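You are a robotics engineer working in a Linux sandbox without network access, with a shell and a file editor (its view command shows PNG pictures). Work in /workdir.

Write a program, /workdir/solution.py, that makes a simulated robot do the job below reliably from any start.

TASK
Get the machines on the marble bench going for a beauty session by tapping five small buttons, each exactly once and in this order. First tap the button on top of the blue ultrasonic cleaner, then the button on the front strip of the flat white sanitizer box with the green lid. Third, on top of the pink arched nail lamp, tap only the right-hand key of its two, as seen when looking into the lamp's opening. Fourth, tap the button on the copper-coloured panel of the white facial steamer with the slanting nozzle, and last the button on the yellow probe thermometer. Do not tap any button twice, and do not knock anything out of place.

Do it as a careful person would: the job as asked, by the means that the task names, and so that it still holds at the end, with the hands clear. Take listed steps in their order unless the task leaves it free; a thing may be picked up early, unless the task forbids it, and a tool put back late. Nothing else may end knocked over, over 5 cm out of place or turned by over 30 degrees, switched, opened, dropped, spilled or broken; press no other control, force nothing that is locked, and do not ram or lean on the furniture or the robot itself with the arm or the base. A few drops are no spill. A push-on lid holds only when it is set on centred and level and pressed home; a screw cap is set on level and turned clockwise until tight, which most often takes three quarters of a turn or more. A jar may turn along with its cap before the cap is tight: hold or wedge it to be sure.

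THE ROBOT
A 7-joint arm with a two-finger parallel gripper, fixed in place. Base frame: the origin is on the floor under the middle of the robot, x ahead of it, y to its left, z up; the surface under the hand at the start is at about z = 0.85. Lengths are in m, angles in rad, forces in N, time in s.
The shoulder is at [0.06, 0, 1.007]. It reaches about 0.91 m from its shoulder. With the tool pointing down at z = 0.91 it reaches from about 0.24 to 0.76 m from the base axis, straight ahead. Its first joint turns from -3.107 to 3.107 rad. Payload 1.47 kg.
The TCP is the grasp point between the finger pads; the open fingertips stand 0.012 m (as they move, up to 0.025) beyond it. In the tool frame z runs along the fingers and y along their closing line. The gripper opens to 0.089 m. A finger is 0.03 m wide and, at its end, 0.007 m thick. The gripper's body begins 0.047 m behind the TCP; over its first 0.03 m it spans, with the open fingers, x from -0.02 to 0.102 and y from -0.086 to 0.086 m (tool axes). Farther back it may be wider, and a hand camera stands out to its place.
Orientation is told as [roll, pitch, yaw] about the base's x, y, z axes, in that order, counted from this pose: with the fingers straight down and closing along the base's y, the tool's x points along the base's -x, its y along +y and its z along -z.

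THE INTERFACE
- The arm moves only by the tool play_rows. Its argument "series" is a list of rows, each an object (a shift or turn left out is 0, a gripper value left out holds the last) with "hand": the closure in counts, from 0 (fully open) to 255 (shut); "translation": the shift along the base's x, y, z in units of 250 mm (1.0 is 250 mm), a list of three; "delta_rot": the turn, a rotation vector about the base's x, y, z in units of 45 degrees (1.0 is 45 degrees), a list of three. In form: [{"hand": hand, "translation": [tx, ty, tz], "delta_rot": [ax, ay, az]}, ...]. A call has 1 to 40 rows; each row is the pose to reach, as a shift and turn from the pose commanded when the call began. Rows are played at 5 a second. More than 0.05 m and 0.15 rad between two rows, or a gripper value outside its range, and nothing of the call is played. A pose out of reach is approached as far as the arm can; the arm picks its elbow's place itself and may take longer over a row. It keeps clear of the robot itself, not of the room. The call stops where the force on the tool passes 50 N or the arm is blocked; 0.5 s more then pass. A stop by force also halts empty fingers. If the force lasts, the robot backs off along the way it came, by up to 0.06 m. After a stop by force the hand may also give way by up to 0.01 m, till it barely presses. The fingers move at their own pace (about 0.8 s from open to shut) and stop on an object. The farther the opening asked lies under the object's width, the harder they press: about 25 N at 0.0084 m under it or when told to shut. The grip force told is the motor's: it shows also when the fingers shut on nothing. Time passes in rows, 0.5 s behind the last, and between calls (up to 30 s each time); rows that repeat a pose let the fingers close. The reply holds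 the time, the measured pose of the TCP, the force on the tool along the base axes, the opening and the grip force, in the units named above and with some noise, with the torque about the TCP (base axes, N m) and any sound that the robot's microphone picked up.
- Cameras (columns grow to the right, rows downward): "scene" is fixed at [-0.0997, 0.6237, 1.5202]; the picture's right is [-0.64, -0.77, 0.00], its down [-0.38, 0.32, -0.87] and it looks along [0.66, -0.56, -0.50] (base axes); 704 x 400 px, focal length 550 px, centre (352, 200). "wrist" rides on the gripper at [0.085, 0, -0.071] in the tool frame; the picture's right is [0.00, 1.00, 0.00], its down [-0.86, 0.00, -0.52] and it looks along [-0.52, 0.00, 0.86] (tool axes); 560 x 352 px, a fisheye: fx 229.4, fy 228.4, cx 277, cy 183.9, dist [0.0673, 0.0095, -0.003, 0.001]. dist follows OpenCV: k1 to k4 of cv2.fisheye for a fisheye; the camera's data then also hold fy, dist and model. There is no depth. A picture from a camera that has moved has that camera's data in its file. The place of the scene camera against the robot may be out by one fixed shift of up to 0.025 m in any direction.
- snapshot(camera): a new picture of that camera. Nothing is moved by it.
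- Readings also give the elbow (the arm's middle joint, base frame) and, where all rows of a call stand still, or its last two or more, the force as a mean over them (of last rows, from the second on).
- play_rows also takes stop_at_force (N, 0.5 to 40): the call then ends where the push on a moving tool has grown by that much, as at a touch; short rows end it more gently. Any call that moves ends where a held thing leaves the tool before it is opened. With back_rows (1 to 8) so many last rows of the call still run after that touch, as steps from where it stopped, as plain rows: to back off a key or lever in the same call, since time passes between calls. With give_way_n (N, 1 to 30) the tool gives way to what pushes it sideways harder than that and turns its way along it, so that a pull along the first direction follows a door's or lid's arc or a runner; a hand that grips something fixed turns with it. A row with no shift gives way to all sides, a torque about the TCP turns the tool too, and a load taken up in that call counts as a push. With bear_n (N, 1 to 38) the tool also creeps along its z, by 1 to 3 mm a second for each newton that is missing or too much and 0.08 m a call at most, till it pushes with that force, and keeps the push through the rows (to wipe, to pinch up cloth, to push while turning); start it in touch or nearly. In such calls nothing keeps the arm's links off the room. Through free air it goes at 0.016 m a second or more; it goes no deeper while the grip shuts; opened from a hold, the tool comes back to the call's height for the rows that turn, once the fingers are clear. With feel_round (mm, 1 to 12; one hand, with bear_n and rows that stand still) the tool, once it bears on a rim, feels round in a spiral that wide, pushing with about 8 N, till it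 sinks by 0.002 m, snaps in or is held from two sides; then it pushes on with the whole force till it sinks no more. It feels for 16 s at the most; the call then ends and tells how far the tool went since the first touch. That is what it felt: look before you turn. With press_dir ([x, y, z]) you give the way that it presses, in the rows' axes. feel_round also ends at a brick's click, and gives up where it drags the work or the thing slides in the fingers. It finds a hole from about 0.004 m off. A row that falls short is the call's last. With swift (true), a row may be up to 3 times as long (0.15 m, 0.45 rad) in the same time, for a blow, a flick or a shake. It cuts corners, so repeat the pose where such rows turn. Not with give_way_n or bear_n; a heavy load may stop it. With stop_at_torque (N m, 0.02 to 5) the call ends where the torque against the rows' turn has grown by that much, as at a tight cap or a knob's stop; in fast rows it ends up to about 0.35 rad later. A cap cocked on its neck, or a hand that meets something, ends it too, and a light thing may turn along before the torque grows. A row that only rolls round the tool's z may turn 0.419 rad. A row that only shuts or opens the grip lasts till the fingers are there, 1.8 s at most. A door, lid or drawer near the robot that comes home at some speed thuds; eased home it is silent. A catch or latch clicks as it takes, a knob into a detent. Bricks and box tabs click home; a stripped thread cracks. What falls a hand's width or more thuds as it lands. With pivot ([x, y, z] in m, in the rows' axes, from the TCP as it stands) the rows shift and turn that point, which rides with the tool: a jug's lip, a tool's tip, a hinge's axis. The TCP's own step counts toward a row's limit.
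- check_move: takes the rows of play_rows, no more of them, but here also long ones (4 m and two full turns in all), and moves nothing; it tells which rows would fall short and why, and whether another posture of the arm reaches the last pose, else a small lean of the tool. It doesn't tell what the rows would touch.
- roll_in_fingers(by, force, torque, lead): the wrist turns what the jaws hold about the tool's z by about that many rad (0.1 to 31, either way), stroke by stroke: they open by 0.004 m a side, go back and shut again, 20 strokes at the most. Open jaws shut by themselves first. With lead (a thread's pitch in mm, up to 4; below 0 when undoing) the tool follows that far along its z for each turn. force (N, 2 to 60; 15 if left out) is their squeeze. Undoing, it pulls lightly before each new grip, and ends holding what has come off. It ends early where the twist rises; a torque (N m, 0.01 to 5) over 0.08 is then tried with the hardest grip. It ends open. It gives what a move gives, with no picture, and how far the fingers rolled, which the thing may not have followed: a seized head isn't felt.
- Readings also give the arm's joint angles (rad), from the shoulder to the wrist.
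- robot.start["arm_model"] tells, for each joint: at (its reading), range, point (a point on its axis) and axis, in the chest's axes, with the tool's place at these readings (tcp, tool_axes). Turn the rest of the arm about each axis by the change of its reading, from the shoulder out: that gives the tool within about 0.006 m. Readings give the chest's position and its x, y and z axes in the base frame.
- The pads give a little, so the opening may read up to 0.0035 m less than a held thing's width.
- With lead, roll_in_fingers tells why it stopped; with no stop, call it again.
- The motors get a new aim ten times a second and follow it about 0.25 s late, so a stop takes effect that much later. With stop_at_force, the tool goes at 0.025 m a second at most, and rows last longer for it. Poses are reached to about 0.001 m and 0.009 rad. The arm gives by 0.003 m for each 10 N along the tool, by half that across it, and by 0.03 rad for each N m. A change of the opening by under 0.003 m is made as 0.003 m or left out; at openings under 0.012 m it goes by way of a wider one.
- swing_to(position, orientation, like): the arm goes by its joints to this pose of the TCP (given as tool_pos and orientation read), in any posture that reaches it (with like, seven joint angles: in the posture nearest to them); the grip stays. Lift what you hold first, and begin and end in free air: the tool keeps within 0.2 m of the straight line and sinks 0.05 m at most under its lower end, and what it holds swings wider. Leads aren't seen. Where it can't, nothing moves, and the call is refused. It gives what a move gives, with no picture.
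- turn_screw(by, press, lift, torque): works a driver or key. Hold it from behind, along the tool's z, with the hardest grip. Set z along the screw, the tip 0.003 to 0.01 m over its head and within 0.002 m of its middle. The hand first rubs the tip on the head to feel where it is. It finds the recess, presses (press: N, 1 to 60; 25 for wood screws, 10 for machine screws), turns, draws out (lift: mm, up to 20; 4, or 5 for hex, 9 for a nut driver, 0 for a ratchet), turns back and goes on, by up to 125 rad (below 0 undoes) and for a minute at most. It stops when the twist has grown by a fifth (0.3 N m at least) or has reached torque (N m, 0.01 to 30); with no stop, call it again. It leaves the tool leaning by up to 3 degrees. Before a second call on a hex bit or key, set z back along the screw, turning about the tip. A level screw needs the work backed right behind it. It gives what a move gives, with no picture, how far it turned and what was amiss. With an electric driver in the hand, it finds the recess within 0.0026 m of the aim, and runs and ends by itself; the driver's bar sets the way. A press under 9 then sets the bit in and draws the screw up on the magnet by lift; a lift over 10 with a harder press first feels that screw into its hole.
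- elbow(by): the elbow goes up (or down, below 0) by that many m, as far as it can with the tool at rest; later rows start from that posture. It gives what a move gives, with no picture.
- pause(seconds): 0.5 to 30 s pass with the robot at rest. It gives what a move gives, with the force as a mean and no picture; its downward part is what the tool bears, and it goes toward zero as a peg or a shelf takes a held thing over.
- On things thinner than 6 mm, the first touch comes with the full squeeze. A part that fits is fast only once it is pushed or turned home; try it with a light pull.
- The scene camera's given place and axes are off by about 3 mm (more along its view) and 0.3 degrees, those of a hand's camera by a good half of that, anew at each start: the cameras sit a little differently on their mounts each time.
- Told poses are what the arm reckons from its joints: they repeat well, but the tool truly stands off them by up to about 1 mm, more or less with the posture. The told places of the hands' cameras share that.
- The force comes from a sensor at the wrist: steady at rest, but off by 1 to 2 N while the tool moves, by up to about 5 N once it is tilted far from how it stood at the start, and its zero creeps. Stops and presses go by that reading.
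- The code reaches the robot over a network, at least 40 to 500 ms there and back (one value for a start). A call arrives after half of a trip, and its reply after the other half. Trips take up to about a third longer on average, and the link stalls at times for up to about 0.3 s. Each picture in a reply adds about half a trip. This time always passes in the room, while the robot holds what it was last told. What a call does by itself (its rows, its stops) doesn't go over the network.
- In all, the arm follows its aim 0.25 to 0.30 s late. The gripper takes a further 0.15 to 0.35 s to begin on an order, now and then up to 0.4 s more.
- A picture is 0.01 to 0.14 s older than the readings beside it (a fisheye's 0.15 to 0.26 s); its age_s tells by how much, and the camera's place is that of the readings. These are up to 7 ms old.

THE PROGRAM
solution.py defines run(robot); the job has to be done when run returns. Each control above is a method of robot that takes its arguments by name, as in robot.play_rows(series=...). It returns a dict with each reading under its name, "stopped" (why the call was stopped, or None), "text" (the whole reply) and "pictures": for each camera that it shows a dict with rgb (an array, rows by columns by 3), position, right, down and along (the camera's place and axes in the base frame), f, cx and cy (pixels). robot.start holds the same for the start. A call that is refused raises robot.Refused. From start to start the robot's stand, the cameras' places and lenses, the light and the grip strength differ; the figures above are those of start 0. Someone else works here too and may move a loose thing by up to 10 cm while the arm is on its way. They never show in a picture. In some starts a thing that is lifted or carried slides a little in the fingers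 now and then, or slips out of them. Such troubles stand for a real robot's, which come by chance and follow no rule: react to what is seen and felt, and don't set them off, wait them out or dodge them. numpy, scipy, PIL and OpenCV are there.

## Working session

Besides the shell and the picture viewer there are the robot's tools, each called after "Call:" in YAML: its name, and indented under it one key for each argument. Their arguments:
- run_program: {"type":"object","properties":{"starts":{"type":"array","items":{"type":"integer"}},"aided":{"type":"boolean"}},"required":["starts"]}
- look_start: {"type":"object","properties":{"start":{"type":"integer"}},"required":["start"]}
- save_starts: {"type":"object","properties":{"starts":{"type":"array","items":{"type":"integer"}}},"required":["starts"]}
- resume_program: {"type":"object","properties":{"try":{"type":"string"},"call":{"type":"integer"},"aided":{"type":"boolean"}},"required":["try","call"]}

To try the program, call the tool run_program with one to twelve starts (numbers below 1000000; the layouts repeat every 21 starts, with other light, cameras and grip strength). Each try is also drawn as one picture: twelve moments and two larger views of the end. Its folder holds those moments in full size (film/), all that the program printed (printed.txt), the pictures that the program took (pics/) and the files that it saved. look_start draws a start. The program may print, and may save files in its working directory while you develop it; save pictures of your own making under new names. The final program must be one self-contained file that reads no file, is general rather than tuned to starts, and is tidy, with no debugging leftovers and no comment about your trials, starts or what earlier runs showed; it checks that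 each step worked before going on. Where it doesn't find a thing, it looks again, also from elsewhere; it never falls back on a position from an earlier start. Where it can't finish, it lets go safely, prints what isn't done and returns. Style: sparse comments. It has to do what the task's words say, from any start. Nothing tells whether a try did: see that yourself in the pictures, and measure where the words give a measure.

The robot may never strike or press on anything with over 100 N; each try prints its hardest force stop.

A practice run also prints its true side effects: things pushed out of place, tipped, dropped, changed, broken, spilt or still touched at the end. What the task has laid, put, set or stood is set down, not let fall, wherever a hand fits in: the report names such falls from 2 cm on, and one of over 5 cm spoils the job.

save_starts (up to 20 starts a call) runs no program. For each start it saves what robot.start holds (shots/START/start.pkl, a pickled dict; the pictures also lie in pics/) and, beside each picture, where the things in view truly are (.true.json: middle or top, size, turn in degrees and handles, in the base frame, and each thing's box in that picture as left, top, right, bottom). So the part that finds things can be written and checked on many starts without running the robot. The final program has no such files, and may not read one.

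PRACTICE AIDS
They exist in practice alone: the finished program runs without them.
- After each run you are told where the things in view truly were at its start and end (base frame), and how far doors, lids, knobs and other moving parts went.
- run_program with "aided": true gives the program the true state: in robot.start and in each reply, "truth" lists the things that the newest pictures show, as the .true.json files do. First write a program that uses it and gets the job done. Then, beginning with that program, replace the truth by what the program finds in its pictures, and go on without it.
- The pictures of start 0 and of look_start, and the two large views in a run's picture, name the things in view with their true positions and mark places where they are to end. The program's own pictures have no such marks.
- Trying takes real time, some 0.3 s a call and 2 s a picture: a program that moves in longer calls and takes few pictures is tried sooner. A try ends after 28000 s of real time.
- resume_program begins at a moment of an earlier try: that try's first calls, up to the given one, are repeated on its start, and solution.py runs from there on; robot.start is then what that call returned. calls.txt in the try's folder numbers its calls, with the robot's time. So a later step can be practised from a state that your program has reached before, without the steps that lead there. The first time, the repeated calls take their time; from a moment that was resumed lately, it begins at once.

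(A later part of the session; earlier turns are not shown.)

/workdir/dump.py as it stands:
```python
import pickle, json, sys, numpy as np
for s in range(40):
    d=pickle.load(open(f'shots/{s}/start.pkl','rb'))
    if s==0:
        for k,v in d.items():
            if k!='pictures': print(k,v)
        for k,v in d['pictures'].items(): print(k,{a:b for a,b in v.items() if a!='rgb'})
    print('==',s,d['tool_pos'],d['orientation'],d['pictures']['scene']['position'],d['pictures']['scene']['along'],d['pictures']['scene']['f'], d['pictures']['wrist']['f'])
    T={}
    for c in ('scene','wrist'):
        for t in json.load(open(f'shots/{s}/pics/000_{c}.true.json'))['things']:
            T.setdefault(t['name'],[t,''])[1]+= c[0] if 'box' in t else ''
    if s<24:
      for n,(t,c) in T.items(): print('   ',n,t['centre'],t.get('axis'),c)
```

View /workdir/dev/m_a_scene.png

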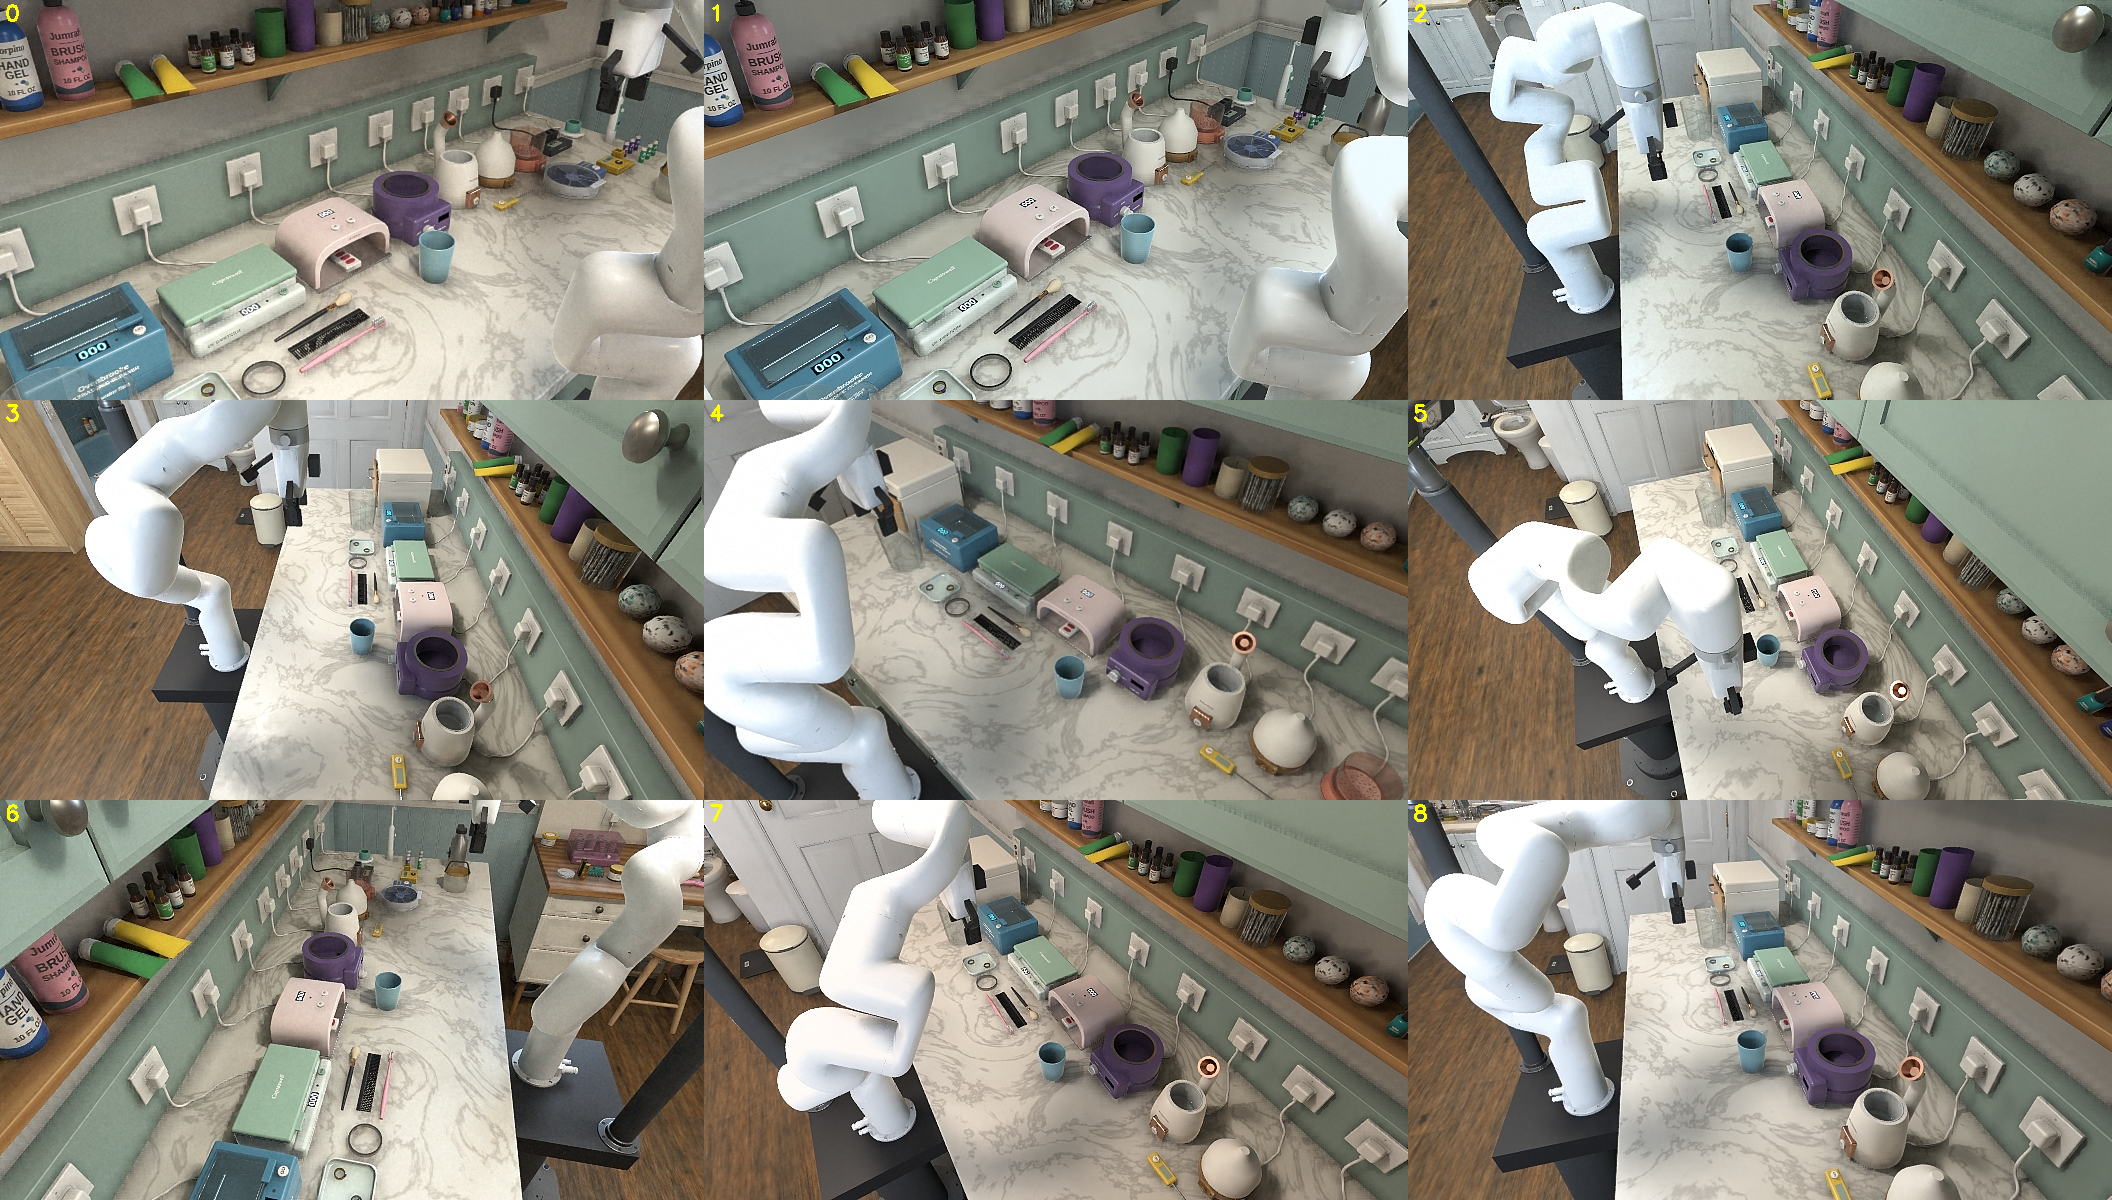

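View /workdir/dev/m_b_wrist.png

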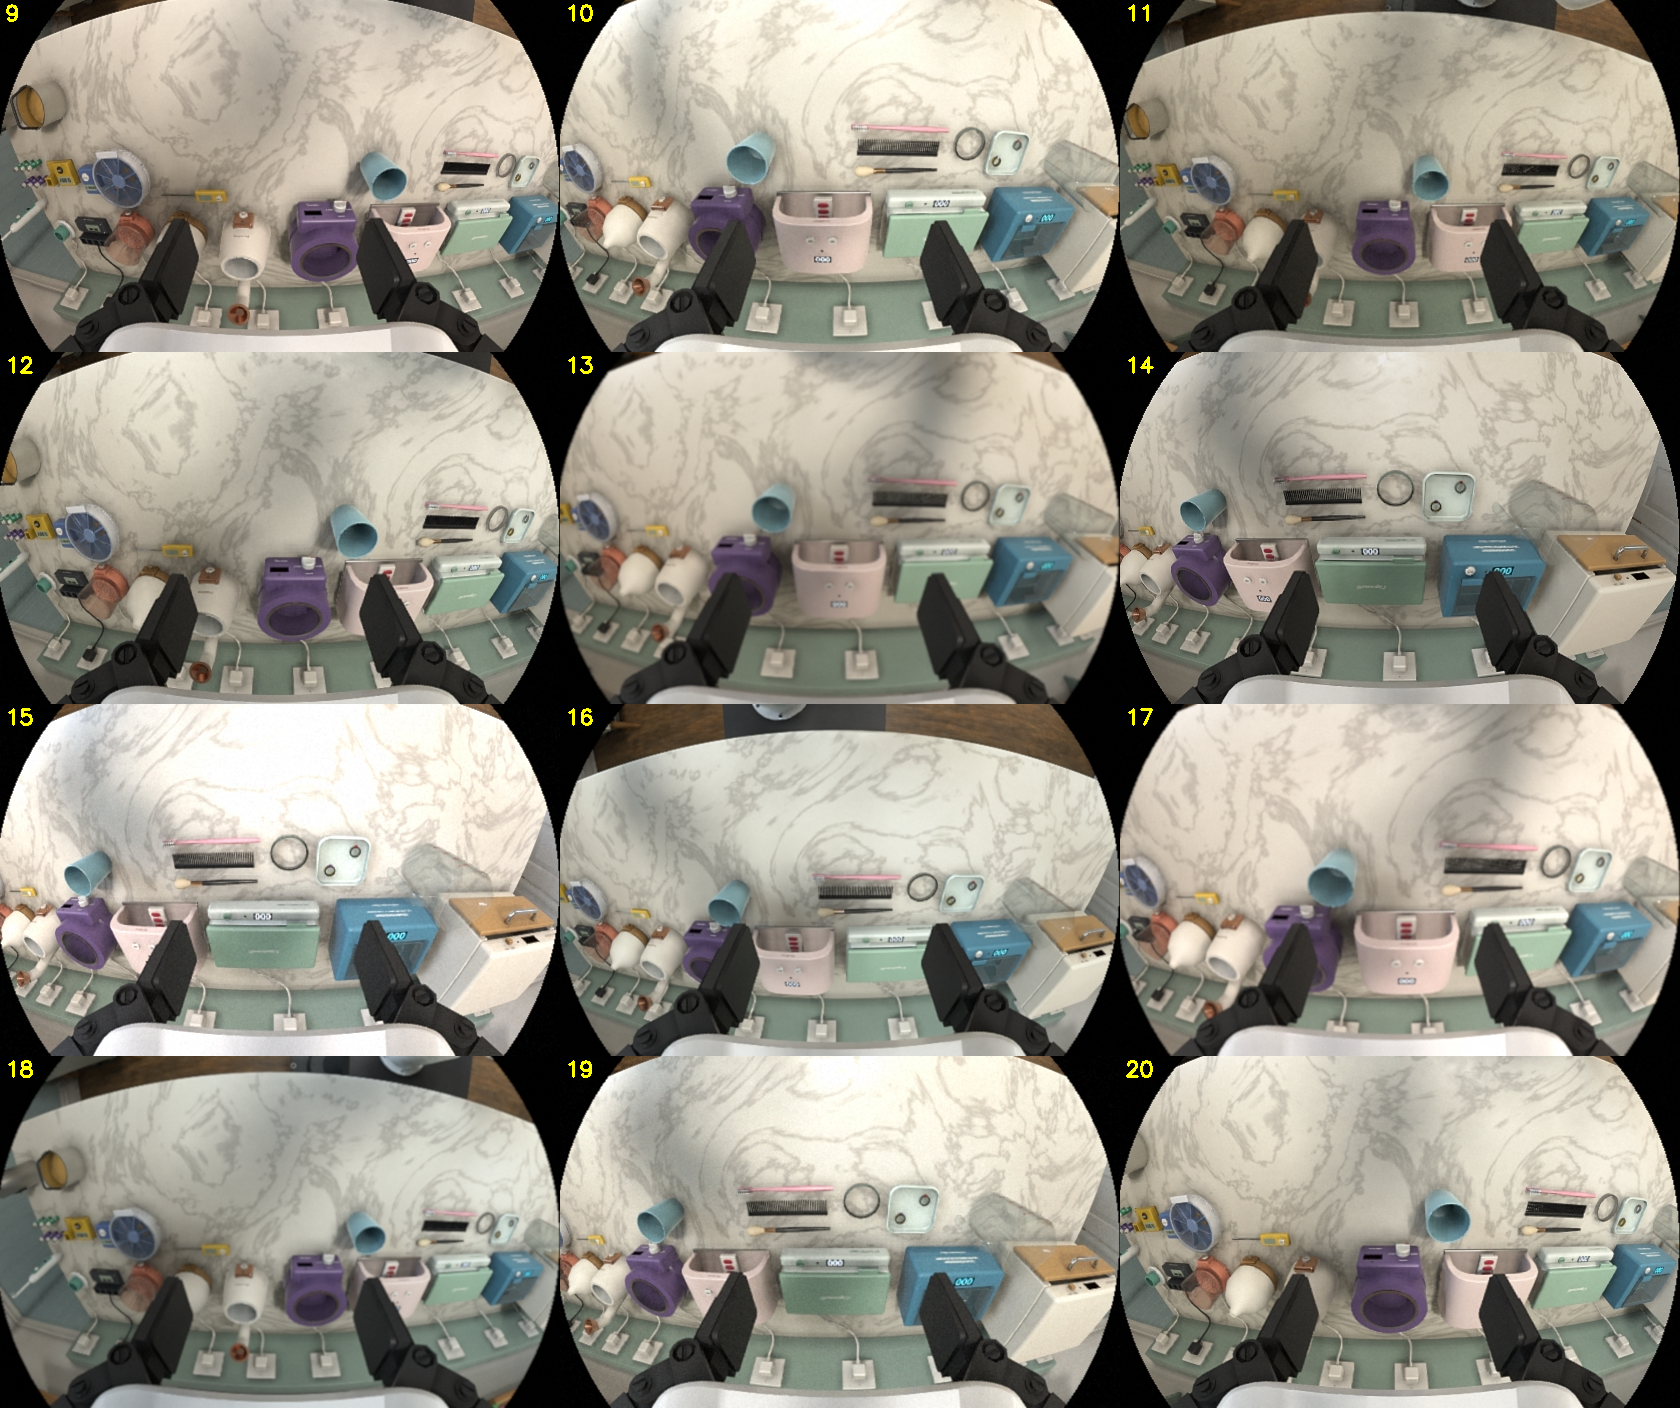

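```bash
cd /workdir; mv dump.py dev/; cat > dev/sizes.py <<'E'
import json, numpy as np
T={}
for s in range(40):
    th=[]
    for c in ('scene','wrist'):
        th+=json.load(open(f'shots/{s}/pics/000_{c}.true.json'))['things']
    ref={'ultrasonic cleaner start button':.434,'ultraviolet sanitizer start button':.18,'nail lamp long cure button':-.01}
    off=[t['centre'][1]-ref[t['name']] for t in th if t['name'] in ref][0]
    for t in th:
        t=dict(t); t['centre'][1]=round(t['centre'][1]-off,3); t.pop('box',None); t.pop('handles',None)
        T.setdefault(t['name'],set()).add(json.dumps(t))
for n,v in T.items():
    for x in v: print(x)
E
python3 dev/sizes.py
python3 - <<'E'
import pickle,cv2,numpy as np
ims=[]
for s in (3,9):
    d=pickle.load(open(f'/workdir/shots/{s}/start.pkl','rb'))
    ims.append(cv2.resize(d['pictures']['scene']['rgb'][:,:,::-1],None,fx=2,fy=2,interpolation=cv2.INTER_CUBIC))
cv2.imwrite('/workdir/dev/v.png',np.vstack(ims))
E
```

```text
{"name": "ultrasonic cleaner start button", "centre": [0.578, 0.434, 0.955], "moves": "slides", "axis": [0.0, 0.0, -1.0], "now": -0.0, "shut_open": [0.0, 0.003]}
{"name": "ultraviolet sanitizer start button", "centre": [0.58, 0.18, 0.893], "moves": "slides", "axis": [0.0, 0.0, -1.0], "now": -0.0, "shut_open": [0.0, 0.003]}
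{"name": "nail lamp long cure button", "centre": [0.617, -0.01, 0.95], "moves": "slides", "axis": [0.0, 0.0, -1.0], "now": -0.0, "shut_open": [0.0, 0.003]}
{"name": "facial steamer power button", "centre": [0.585, -0.375, 0.873], "moves": "slides", "axis": [1.0, 0.0, 0.0], "now": -0.0, "shut_open": [0.0, 0.003]}
{"name": "rinse cup", "centre": [0.472, -0.105, 0.893], "size": [0.07, 0.068, 0.085], "yaw": -90.0, "tilt": 0, "foot_top_z": [0.85, 0.935]}
{"name": "bath thermometer power button", "centre": [0.547, -0.425, 0.866], "moves": "slides", "axis": [0.0, 0.0, -1.0], "now": -0.0, "shut_open": [0.0, 0.003]}
{"name": "nail lamp short cure button", "centre": [0.617, 0.03, 0.95], "moves": "slides", "axis": [0.0, 0.0, -1.0], "now": -0.0, "shut_open": [0.0, 0.003]}
{"name": "toothbrush", "centre": [0.437, 0.156, 0.858], "size": [0.186, 0.011, 0.016], "yaw": -90.0, "tilt": 0, "foot_top_z": [0.85, 0.866]}
{"name": "wax warmer dial", "centre": [0.553, -0.174, 0.886], "moves": "turns", "axis": [1.0, 0.0, 0.0], "pivot": [0.562, -0.174, 0.886], "now": 0.0, "shut_open": [0.0, 180.0]}
{"name": "wax warmer dial", "centre": [0.553, -0.174, 0.886], "moves": "turns", "axis": [1.0, 0.0, 0.0], "pivot": [0.562, -0.224, 0.886], "now": 0.0, "shut_open": [0.0, 180.0]}
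{"name": "wax warmer dial", "centre": [0.553, -0.174, 0.886], "moves": "turns", "axis": [1.0, 0.0, 0.0], "pivot": [0.562, -0.124, 0.886], "now": 0.0, "shut_open": [0.0, 180.0]}
{"name": "comb", "centre": [0.477, 0.155, 0.852], "size": [0.16, 0.032, 0.005], "yaw": -90.0, "tilt": 0, "foot_top_z": [0.85, 0.855]}
{"name": "powder brush", "centre": [0.522, 0.156, 0.862], "size": [0.17, 0.024, 0.024], "yaw": -90.0, "tilt": 0, "foot_top_z": [0.85, 0.874]}
{"name": "nail lamp", "centre": [0.65, 0.01, 0.898], "size": [0.196, 0.152, 0.097], "yaw": -90.0, "tilt": 0, "foot_top_z": [0.85, 0.947]}
{"name": "gel nail stand", "centre": [0.627, 0.01, 0.865], "size": [0.09, 0.04, 0.018], "yaw": 0.0, "tilt": 0, "foot_top_z": [0.856, 0.874]}
{"name": "bangle", "centre": [0.462, 0.3, 0.854], "size": [0.069, 0.069, 0.009], "yaw": 0.0, "tilt": 0, "foot_top_z": [0.85, 0.859]}
{"name": "finger ring", "centre": [0.497, 0.378, 0.857], "size": [0.022, 0.022, 0.006], "yaw": -90.0, "tilt": 0, "foot_top_z": [0.854, 0.86]}
{"name": "finger ring", "centre": [0.457, 0.422, 0.857], "size": [0.022, 0.022, 0.006], "yaw": -90.0, "tilt": 0, "foot_top_z": [0.854, 0.86]}
{"name": "trinket dish", "centre": [0.477, 0.4, 0.857], "size": [0.1, 0.1, 0.014], "yaw": -90.0, "tilt": 0, "foot_top_z": [0.85, 0.864]}
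{"name": "bath thermometer", "centre": [0.547, -0.488, 0.856], "size": [0.155, 0.028, 0.013], "yaw": -90.0, "tilt": 0, "foot_top_z": [0.85, 0.863]}
{"name": "ultraviolet sanitizer lid", "centre": [0.651, 0.251, 0.909], "moves": "turns", "axis": [0.0, 1.0, 0.0], "pivot": [0.713, 0.25, 0.903], "now": -0.0, "shut_open": [0.0, 105.0]}
{"name": "ultraviolet sanitizer lid", "centre": [0.651, 0.251, 0.909], "moves": "turns", "axis": [0.0, 1.0, 0.0], "pivot": [0.713, 0.2, 0.903], "now": -0.0, "shut_open": [0.0, 105.0]}
{"name": "ultraviolet sanitizer lid", "centre": [0.651, 0.251, 0.909], "moves": "turns", "axis": [0.0, 1.0, 0.0], "pivot": [0.713, 0.3, 0.903], "now": -0.0, "shut_open": [0.0, 105.0]}
{"name": "ultraviolet sanitizer", "centre": [0.64, 0.25, 0.876], "size": [0.224, 0.145, 0.052], "yaw": -90.0, "tilt": 0, "foot_top_z": [0.85, 0.902]}
{"name": "facial steamer", "centre": [0.66, -0.375, 0.958], "size": [0.116, 0.145, 0.216], "yaw": -90.0, "tilt": 0, "foot_top_z": [0.85, 1.066]}
{"name": "wax warmer", "centre": [0.645, -0.2, 0.899], "size": [0.152, 0.166, 0.098], "yaw": -90.0, "tilt": 0, "foot_top_z": [0.85, 0.948]}
{"name": "diffuser cover", "centre": [0.652, -0.525, 0.934], "size": [0.108, 0.108, 0.104], "yaw": -90.0, "tilt": 0, "foot_top_z": [0.882, 0.986]}
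{"name": "ultrasonic cleaner lid", "centre": [0.649, 0.498, 0.955], "moves": "turns", "axis": [0.0, 1.0, 0.0], "pivot": [0.704, 0.45, 0.954], "now": -0.0, "shut_open": [0.0, 105.0]}
{"name": "ultrasonic cleaner lid", "centre": [0.649, 0.498, 0.955], "moves": "turns", "axis": [0.0, 1.0, 0.0], "pivot": [0.704, 0.5, 0.954], "now": -0.0, "shut_open": [0.0, 105.0]}
{"name": "measuring jug", "centre": [0.482, 0.565, 0.922], "size": [0.173, 0.12, 0.145], "yaw": -90.0, "tilt": 0, "foot_top_z": [0.85, 0.995]}
{"name": "scent diffuser power button", "centre": [0.589, -0.522, 0.866], "moves": "slides", "axis": [1.0, 0.0, 0.0], "now": -0.0, "shut_open": [0.0, 0.003]}
{"name": "scent diffuser", "centre": [0.65, -0.525, 0.888], "size": [0.112, 0.116, 0.077], "yaw": -90.0, "tilt": 0, "foot_top_z": [0.85, 0.927]}
```

View /workdir/dev/v.png

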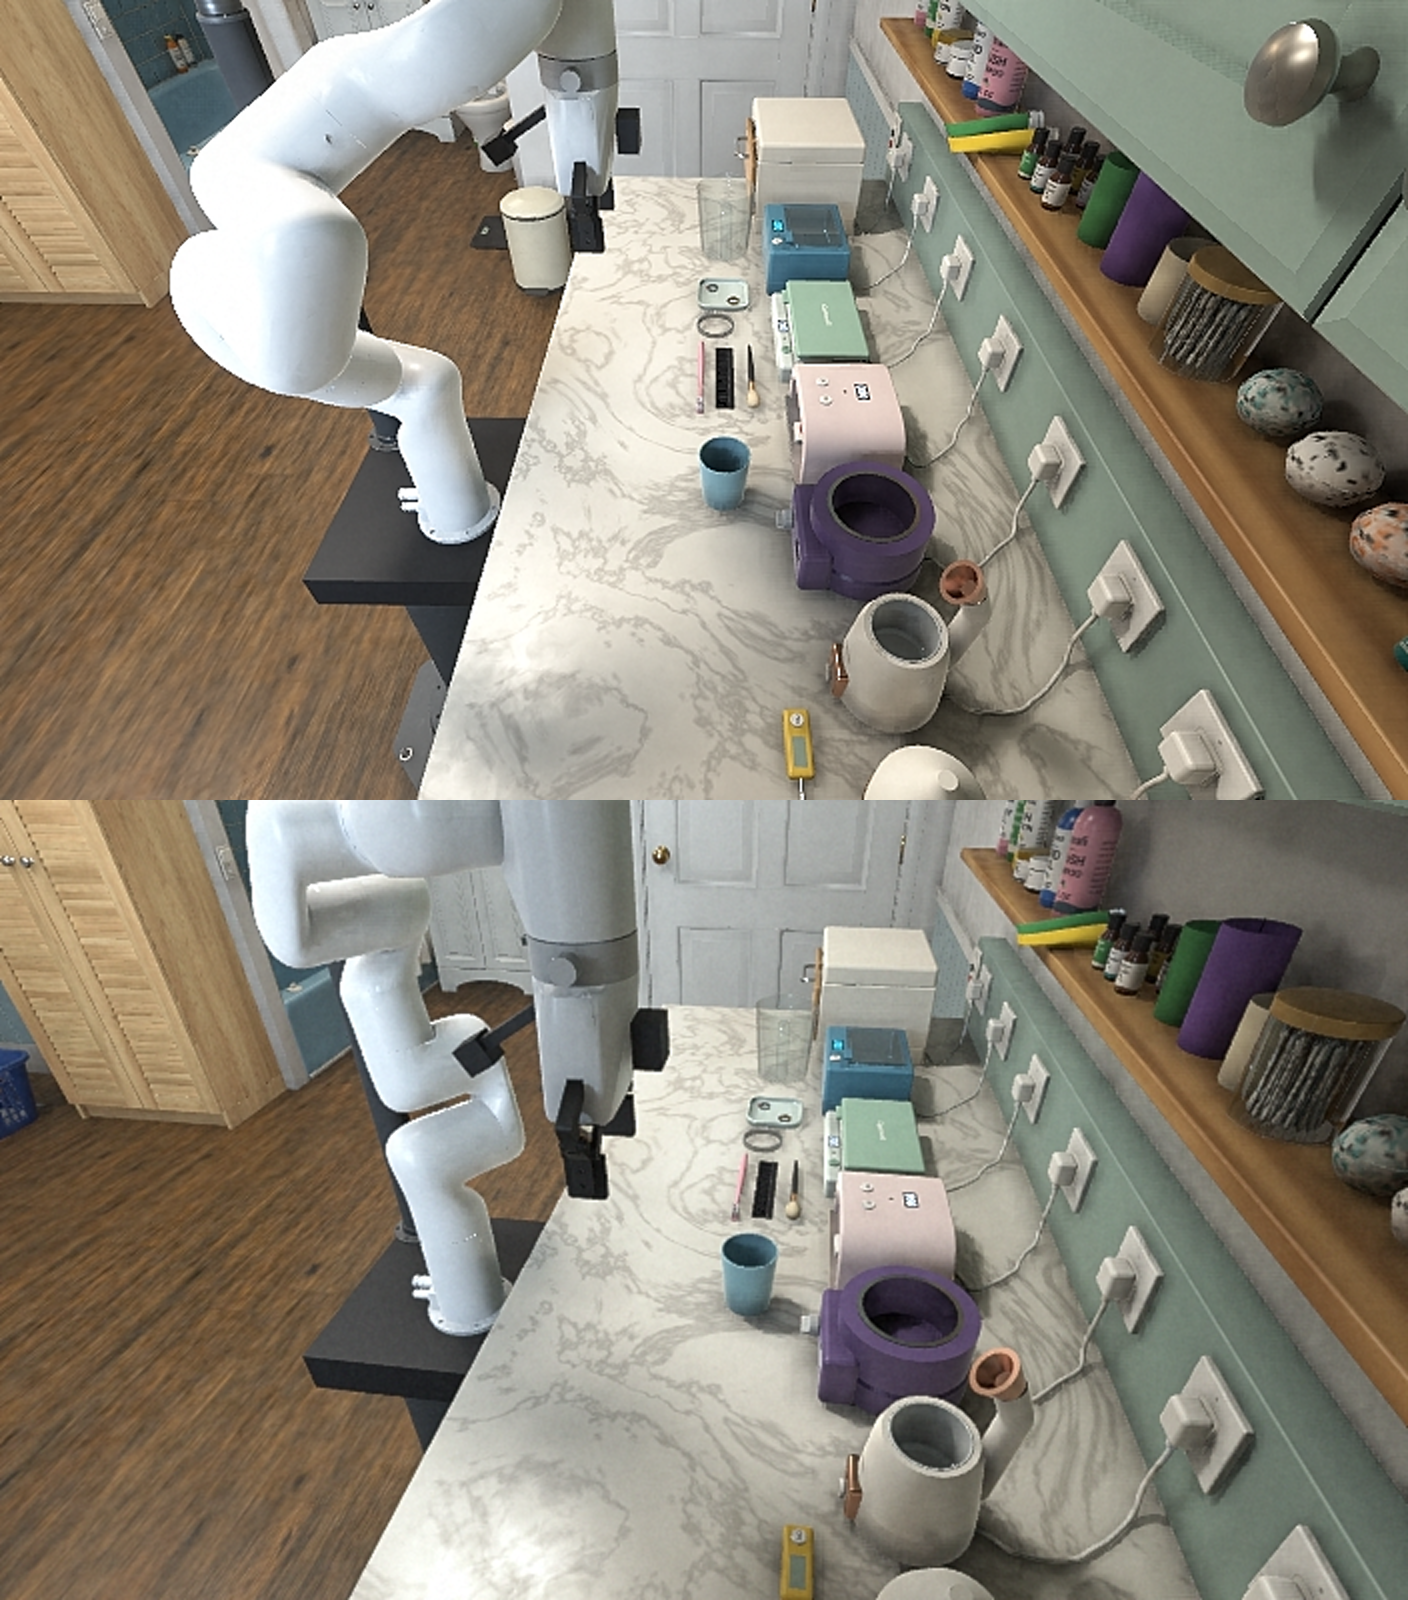

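```bash
cd /workdir; python3 - <<'E'
import pickle,numpy as np
def ray(s,u,v):
    c=pickle.load(open(f'shots/{s}/start.pkl','rb'))['pictures']['scene']
    d=c['along']+c['right']*(u-c['cx'])/c['f']+c['down']*(v-c['cy'])/c['f']
    return c['position'][[0,2]],d[[0,2]]/np.linalg.norm(d[[0,2]])
def tri(L):
    A=np.zeros((2,2));b=np.zeros(2)
    for l in L:
        p,d=ray(*l);M=np.eye(2)-np.outer(d,d);A+=M;b+=M@p
    return np.linalg.solve(A,b)
print('shelf',tri([(3,440,10),(9,481,25),(0,200,89),(6,130,183)]))
print('cab',tri([(3,655,160),(5,704,265),(2,704,165),(6,100,100)]))
E
cat > solution.py <<'E'
import numpy as np, pickle
from scipy.spatial.transform import Rotation as Rot

def run(robot):
    st={'p':np.array(robot.start['tool_pos']),'R':Rot.from_euler('xyz',robot.start['orientation'])}
    shots=[]
    def go(p,rpy=(0,0,0),hand=255):
        p=np.array(p);R=Rot.from_euler('xyz',rpy)
        d=p-st['p'];r=(R*st['R'].inv()).as_rotvec()
        n=int(max(np.linalg.norm(d)/0.04,np.linalg.norm(r)/0.12))+1
        rows=[{'hand':hand,'translation':list(d*min(1,i/n)/.25),'delta_rot':list(r*min(1,i/n)/(np.pi/4))} for i in range(1,n+3)]
        o=robot.play_rows(series=rows)
        st['p'],st['R']=p,R
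        print(p,rpy,o['text'],list(o.keys()),list(o.get('pictures',{})))
        return o
    def snap(c='wrist'):
        o=robot.snapshot(camera=c); shots.append(o); return o
    go([0.35,0,1.2]); snap()
    go([0.35,0.3,1.2]); snap()
    B=[(0.578,0.434,0.957),(0.58,0.18,0.895),(0.617,-0.01,0.952),(0.583,-0.375,0.873),(0.547,-0.425,0.868)]
    for i,b in enumerate(B):
        b=np.array(b)
        if i==3:
            go([0.52,b[1],1.08]); snap()
            go([0.54,b[1],0.98]); snap()
            go([0.54,b[1],0.95],(0,-0.4,0)); snap(); snap('scene')
            continue
        go([b[0],b[1],1.12]); snap()
        go(b+[0,0,0.11]); snap()
        go(b+[0,0,0.06]); snap()
        if i==2: snap('scene')
        go([b[0],b[1],1.12])
    pickle.dump(shots,open('shots.pkl','wb'))
E
```

```text
shelf [0.81597117 1.20237688]
cab [0.80938224 1.36006268]
```

Call:
run_program:
  starts: [2]
  aided: true

```text
start 2: the program ran to its end; ended at 54 s after 40 calls; force stops 0; side effects: none; picture: runs/003_start2/film.png
truly, at the start (base frame, m): ultrasonic cleaner start button middle [0.578, 0.434, 0.955], slid to -0.0 (shut 0.0, open 0.003); nail lamp long cure button middle [0.617, -0.01, 0.95], slid to -0.0 (shut 0.0, open 0.003); facial steamer power button middle [0.585, -0.375, 0.873], slid to -0.0 (shut 0.0, open 0.003); bath thermometer power button middle [0.547, -0.425, 0.866], slid to -0.0 (shut 0.0, open 0.003); rinse cup middle [0.472, -0.105, 0.893], turned -90.0 degrees; nail lamp short cure button middle [0.617, 0.03, 0.95], slid to -0.0 (shut 0.0, open 0.003); toothbrush middle [0.437, 0.156, 0.858], turned -90.0 degrees; wax warmer dial middle [0.553, -0.174, 0.886], turned to 0.0 degrees (shut 0.0, open 180.0); comb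 middle [0.477, 0.155, 0.852], turned -90.0 degrees; powder brush middle [0.522, 0.156, 0.862], turned -90.0 degrees; nail lamp middle [0.65, 0.01, 0.898], turned -90.0 degrees; gel nail stand middle [0.627, 0.01, 0.865], turned 0.0 degrees
truly, at the end (base frame, m): ultraviolet sanitizer start button middle [0.58, 0.18, 0.893], slid to -0.0 (shut 0.0, open 0.003); nail lamp long cure button middle [0.617, -0.01, 0.95], slid to -0.0 (shut 0.0, open 0.003); facial steamer power button middle [0.585, -0.375, 0.873], slid to -0.0 (shut 0.0, open 0.003); bath thermometer power button middle [0.547, -0.425, 0.866], slid to -0.0 (shut 0.0, open 0.003); pill dispenser lid middle [0.498, -0.65, 0.887], turned to -0.0 degrees (shut 0.0, open 105.0); pill tray middle [0.497, -0.65, 0.867], turned to -0.0 degrees (shut 0.0, open 360.0); pill dispenser middle [0.497, -0.674, 0.867], turned -90.0 degrees; bath thermometer middle [0.547, -0.488, 0.856], turned -90.0 degrees; pill dispenser next button middle [0.482, -0.741, 0.883], slid to -0.0 (shut 0.0, open 0.003); diffuser cover middle [0.652, -0.525, 0.934], turned -90.0 degrees; wax pot middle [0.3, -0.8, 0.904], turned 0.0 degrees; scent diffuser middle [0.65, -0.525, 0.888], turned -90.0 degrees; scrubbing pad middle [0.652, -0.67, 0.892], turned to -0.0 degrees (shut 0.0, open 360.0); facial steamer middle [0.66, -0.375, 0.958], turned -90.0 degrees; battery tester test button middle [0.464, -0.831, 0.877], slid to -0.0 (shut 0.0, open 0.003); makeup brush washer middle [0.649, -0.67, 0.898], turned -90.0 degrees
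truly, parts that move: ultrasonic cleaner start button slides from 0 (shut) to 3 (open) mm: -0 at the start, -0 to -0 on the way, -0 at the end; nail lamp long cure button slides from 0 (shut) to 3 (open) mm: -0 at the start, -0 to -0 on the way, -0 at the end; facial steamer power button slides from 0 (shut) to 3 (open) mm: -0 at the start, -0 to -0 on the way, -0 at the end; bath thermometer power button slides from 0 (shut) to 3 (open) mm: -0 at the start, -0 to -0 on the way, -0 at the end; nail lamp short cure button slides from 0 (shut) to 3 (open) mm: -0 at the start, -0 to -0 on the way, -0 at the end; wax warmer dial turns from 0 (shut) to 180 (open) degrees: 0 at the start, 0 to 0 on the way, 0 at the end; ultraviolet sanitizer start button slides from 0 (shut) to 3 (open) mm: -0 at the start, -0 to -0 on the way, -0 at the end; ultraviolet sanitizer lid turns from 0 (shut) to 105 (open) degrees: -0 at the start, -0 to -0 on the way, -0 at the end
'ft_torque', 'gripper_width', 'finger_force', 'joint angles', 'elbow', 'out of reach, approached as far as the arm can', "joints allow a turn about the tool's z of", 'chest position', 'chest axes', 'truth', 'pictures'] []
[ 0.547 -0.425  0.978] (0, 0, 0) time: 48.6
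tool_pos: [0.3481, -0.5309, 1.0113]
orientation: [-0.002, -0.079, 0.002]
ft_force: [-0.5, 0.2, 0.3]
mean force: [-0.08, 0.21, -0.24]
ft_torque: [-0.04, -0.08, 0.0]
gripper_width: 0.0
finger_force: 22.9
joint angles: [-1.487, 0.466, 0.524, 1.367, -0.166, 1.325, 2.162]
elbow: [0.101, -0.1691, 1.2481]
joints allow a turn about the tool's z of: [0.873, -5.585]
chest position: [0.0002, 0.0001, 1.0069]
chest axes: [[1.0, 0.0, 0.0], [0.0, 1.0, 0.0], [0.0, 0.0, 1.0]] ['stopped', 'text', 'time', 'tool_pos', 'orientation', 'ft_force', 'mean force', 'ft_torque', 'gripper_width', 'finger_force', 'joint angles', 'elbow', "joints allow a turn about the tool's z of", 'chest position', 'chest axes', 'truth', 'pictures'] []
[ 0.547 -0.425  0.928] (0, 0, 0) time: 50.8
tool_pos: [0.3483, -0.5309, 0.9616]
orientation: [-0.002, -0.079, 0.002]
ft_force: [-0.1, 0.7, 0.2]
mean force: [-0.06, 0.5, -0.1]
ft_torque: [-0.12, -0.02, -0.01]
gripper_width: 0.0
finger_force: 22.4
joint angles: [-1.522, 0.487, 0.552, 1.489, -0.195, 1.192, 2.178]
elbow: [0.096, -0.175, 1.2452]
joints allow a turn about the tool's z of: [0.873, -5.585]
chest position: [0.0002, 0.0001, 1.0069]
chest axes: [[1.0, 0.0, 0.0], [0.0, 1.0, 0.0], [0.0, 0.0, 1.0]] ['stopped', 'text', 'time', 'tool_pos', 'orientation', 'ft_force', 'mean force', 'ft_torque', 'gripper_width', 'finger_force', 'joint angles', 'elbow', "joints allow a turn about the tool's z of", 'chest position', 'chest axes', 'truth', 'pictures'] []
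[ 0.547 -0.425  1.12 ] (0, 0, 0) time: 53.7
tool_pos: [0.3489, -0.5301, 1.1537]
orientation: [-0.003, -0.079, 0.002]
ft_force: [-0.2, 0.5, 0.0]
mean force: [-0.53, 0.85, 0.59]
ft_torque: [-0.08, -0.03, 0.0]
gripper_width: 0.0
finger_force: 23.0
joint angles: [-1.248, 0.733, 0.506, 0.471, -0.291, 1.932, 2.161]
elbow: [0.157, -0.21, 1.194]
joints allow a turn about the tool's z of: [0.873, -5.236]
chest position: [0.0002, 0.0001, 1.0069]
chest axes: [[1.0, 0.0, 0.0], [0.0, 1.0, 0.0], [0.0, 0.0, 1.0]] ['stopped', 'text', 'time', 'tool_pos', 'orientation', 'ft_force', 'mean force', 'ft_torque', 'gripper_width', 'finger_force', 'joint angles', 'elbow', "joints allow a turn about the tool's z of", 'chest position', 'chest axes', 'truth', 'pictures'] []
```

```bash
cd /workdir; grep -v -E "^(chest|ft_|mean|gripper|finger|joints allow|elbow)" runs/003_start2/printed.txt | cut -c1-250 | head -60; ls runs/003_start2 runs/003_start2/pics | head -30; head -5 runs/003_start2/calls.txt | cut -c1-200
```

```text
[0.35 0.   1.2 ] (0, 0, 0) time: 1.5
tool_pos: [0.3499, -0.0003, 1.2002]
orientation: [0.002, 0.004, 0.0]
joint angles: [-1.553, -0.937, 0.634, 1.77, 0.592, 2.121, 2.335]
[0.35 0.3  1.2 ] (0, 0, 0) time: 4.9
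tool_pos: [0.3495, 0.3003, 1.2002]
orientation: [0.0, 0.002, 0.0]
joint angles: [-1.473, -1.136, 0.716, 1.353, 1.155, 2.435, 3.061]
[0.578 0.434 1.12 ] (0, 0, 0) time: 7.0
tool_pos: [0.3814, 0.3178, 1.1874]
orientation: [-0.002, -0.002, 0.007]
joint angles: [-1.841, -1.326, 0.435, 1.267, 1.648, 2.717, 3.06]
out of reach, approached as far as the arm can: row 2 (row 2: joint 7 at its end (1 is at the shoulder); short by 0.04 m and 0.0 rad)
[0.578 0.434 1.067] (0, 0, 0) time: 9.2
tool_pos: [0.3814, 0.3174, 1.1339]
orientation: [-0.002, -0.002, 0.007]
joint angles: [-1.808, -1.517, 0.431, 1.489, 1.614, 2.709, 2.972]
[0.578 0.434 1.017] (0, 0, 0) time: 11.4
tool_pos: [0.3814, 0.3176, 1.0842]
orientation: [-0.002, -0.002, 0.007]
joint angles: [-1.772, -1.672, 0.452, 1.658, 1.62, 2.688, 2.941]
[0.578 0.434 1.12 ] (0, 0, 0) time: 13.8
tool_pos: [0.3816, 0.3179, 1.1873]
orientation: [-0.002, -0.002, 0.009]
joint angles: [-1.843, -1.328, 0.431, 1.267, 1.651, 2.721, 3.06]
[0.58 0.18 1.12] (0, 0, 0) time: 16.5
tool_pos: [0.3832, 0.064, 1.1869]
orientation: [-0.004, -0.002, 0.009]
joint angles: [-2.068, -1.325, 0.489, 1.642, 0.984, 2.559, 2.094]
[0.58  0.18  1.005] (0, 0, 0) time: 18.9
tool_pos: [0.3836, 0.0637, 1.0721]
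orientation: [-0.002, -0.002, 0.007]
joint angles: [-1.995, -1.667, 0.559, 2.039, 1.063, 2.489, 2.04]
[0.58  0.18  0.955] (0, 0, 0) time: 21.1
tool_pos: [0.3832, 0.0637, 1.0223]
orientation: [-0.004, -0.002, 0.007]
joint angles: [-1.943, -1.803, 0.621, 2.182, 1.133, 2.463, 2.059]
[0.58 0.18 1.12] (0, 0, 0) time: 23.9
tool_pos: [0.3834, 0.0637, 1.1874]
orientation: [-0.004, -0.002, 0.009]
joint angles: [-2.047, -1.312, 0.503, 1.644, 0.976, 2.541, 2.11]
[ 0.617 -0.01   1.12 ] (0, 0, 0) time: 26.2
tool_pos: [0.4201, -0.1264, 1.1871]
orientation: [-0.002, -0.004, 0.009]
joint angles: [-2.382, -1.1, 0.754, 1.553, 0.948, 2.285, 1.894]
[ 0.617 -0.01   1.062] (0, 0, 0) time: 28.4
tool_pos: [0.42, -0.1268, 1.1291]
orientation: [-0.002, -0.004, 0.009]
joint angles: [-2.327, -1.246, 0.777, 1.772, 0.983, 2.21, 1.84]
[ 0.617 -0.01   1.012] (0, 0, 0) time: 30.6
tool_pos: [0.4199, -0.1267, 1.0791]
orientation: [-0.002, -0.004, 0.009]
joint angles: [-2.281, -1.361, 0.819, 1.932, 1.031, 2.154, 1.813]
[ 0.617 -0.01   1.12 ] (0, 0, 0) time: 33.5
tool_pos: [0.4204, -0.1263, 1.1873]
orientation: [-0.002, -0.004, 0.009]
joint angles: [-2.386, -1.101, 0.752, 1.552, 0.951, 2.288, 1.892]
[ 0.52  -0.375  1.08 ] (0, 0, 0) time: 37.8
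tool_pos: [0.3233, -0.4913, 1.1466]
orientation: [-0.003, -0.005, 0.009]
runs/003_start2:
calls.txt
film
film.png
pics
printed.txt
shots.pkl
solution.py

runs/003_start2/pics:
000_scene.json
000_scene.png
000_wrist.json
000_wrist.png
002_wrist.json
002_wrist.png
004_wrist.json
004_wrist.png
007_wrist.json
007_wrist.png
009_wrist.json
009_wrist.png
012_wrist.json
012_wrist.png
016_wrist.json
016_wrist.png
018_wrist.json
018_wrist.png
020_wrist.json
020_wrist.png
1 1.5 s play_rows
2 1.9 s snapshot
3 4.9 s play_rows
4 5.3 s snapshot
5 7.0 s play_rows
```

View /workdir/runs/003_start2/film.png

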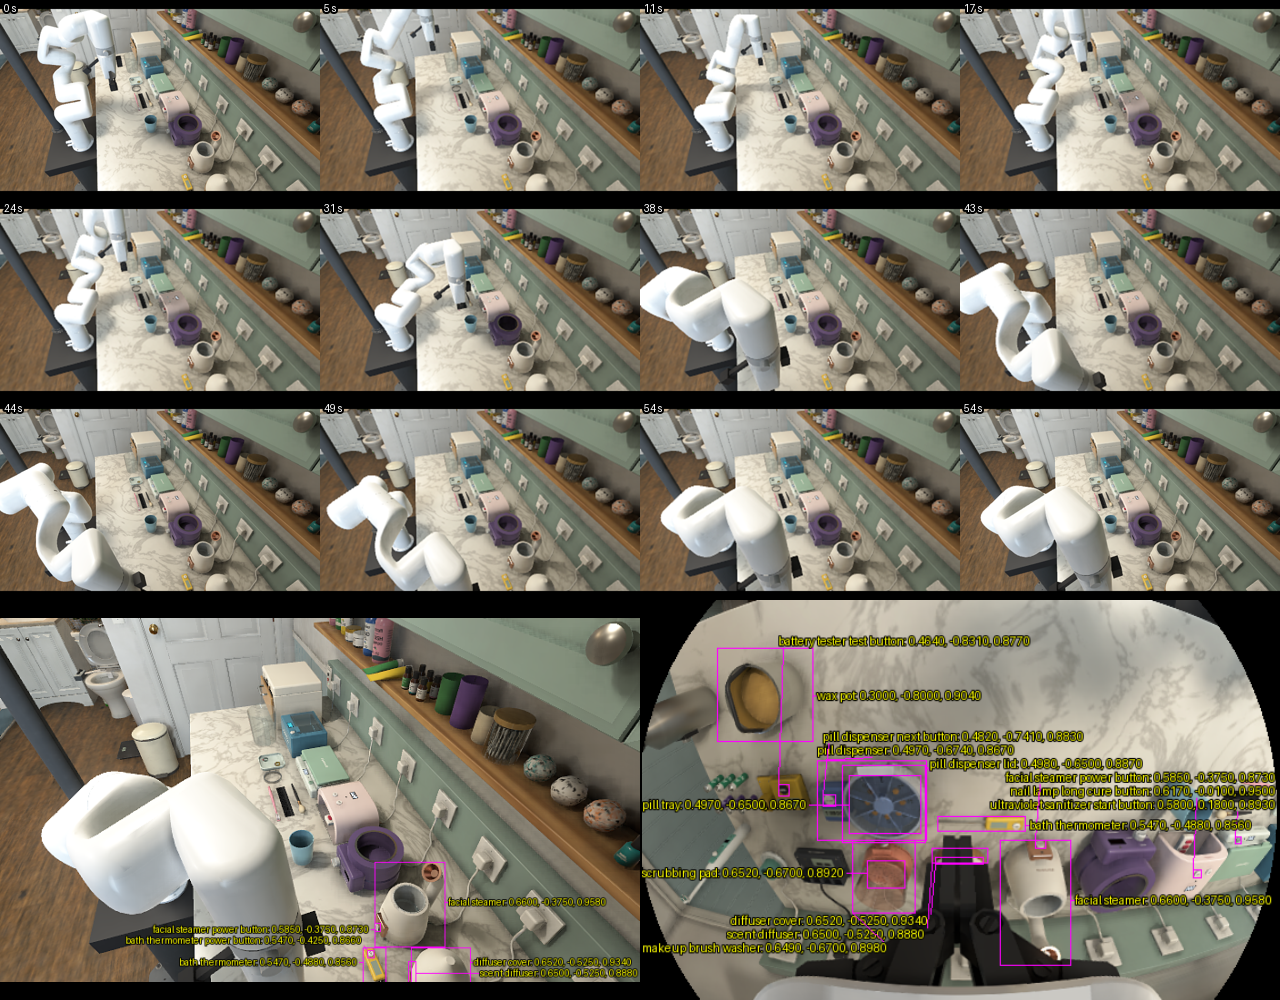

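```bash
cd /workdir; cat > solution.py <<'E'
import numpy as np, pickle
from scipy.spatial.transform import Rotation as Rot

def run(robot):
    st={'o':robot.start}
    shots=[]
    def log(tag,o):
        st['o']=o
        skip=('chest position','chest axes','text','pictures','truth','elbow',"joints allow a turn about the tool's z of",'ft_torque','finger_force','gripper_width')
        print(tag,{k:v for k,v in o.items() if k not in skip})
    def go(p,rpy=(0,0,0),hand=255,**kw):
        p=np.array(p);R=Rot.from_euler('xyz',rpy)
        d=p-st['o']['tool_pos'];r=(R*Rot.from_euler('xyz',st['o']['orientation']).inv()).as_rotvec()
        n=int(max(np.linalg.norm(d)/0.045,np.linalg.norm(r)/0.14))+1
        rows=[{'hand':hand,'translation':list(d*min(1,i/n)/.25),'delta_rot':list(r*min(1,i/n)/(np.pi/4))} for i in range(1,n+2)]
        log(f'go {p}',robot.play_rows(series=rows,**kw))
    def snap(tag,c='wrist'):
        o=robot.snapshot(camera=c); o['tag']=tag; shots.append(o); return o
    def press(d,L,F):
        d=np.array(d,float);n=int(L/0.002)
        rows=[{'translation':list(d*0.002*i/.25)} for i in range(1,n+1)]
        rows+=[{'translation':list(d*(0.002*n-0.02)/.25)}]
        log('press',robot.play_rows(series=rows,stop_at_force=F,back_rows=1))
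        print(st['o']['text'])
    Y=np.pi/2
    log('swing',robot.swing_to(position=[0.45,0.3,1.18],orientation=[0,0,Y],like=[0.6,0,0,1.3,0,1.8,2.2]))
    snap('open')
    go([0.45,0.3,1.18],(0,0,Y)); snap('survey')
    B=[(0.578,0.434,0.957),(0.576,0.18,0.895),(0.617,-0.01,0.952),(0.583,-0.375,0.873),(0.547,-0.425,0.868)]
    for i,b in enumerate(B):
        b=np.array(b)
        if i==3:
            go([0.45,-0.3,1.15]); snap('survey2')
            t=-0.3
            off=Rot.from_euler('y',t).apply([0.015,0,-0.025])
            go(b-off+[-0.03,0,0.09],(0,t,0)); snap('3a')
            go(b-off+[-0.02,0,0.04],(0,t,0)); snap('3b')
            go(b-off+[-0.015,0,0.0],(0,t,0)); snap('3c'); snap('3s','scene')
            press([1,0,0],0.026,4)
            go(b-off+[-0.02,0,0.04],(0,t,0)); snap('3d')
            continue
        r=(0,0,Y if i<3 else 0)
        go([b[0],b[1],1.08 if i<3 else 0.99],r); snap(f'{i}a')
        go(b+[0,0,0.06],r); snap(f'{i}b')
        go(b+[0,0,0.04],r); snap(f'{i}c')
        if i==1: snap('1s','scene')
        press([0,0,-1],0.032,5)
        go(b+[0,0,0.06],r); snap(f'{i}d')
        go([b[0],b[1],1.08],r)
    go([0.45,-0.3,1.15]); snap('end'); snap('ends','scene')
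    go([0.5,0.25,1.1],(0,0,Y)); snap('end2')
    pickle.dump(shots,open('shots.pkl','wb'))
E
```

```text
(no output)
```

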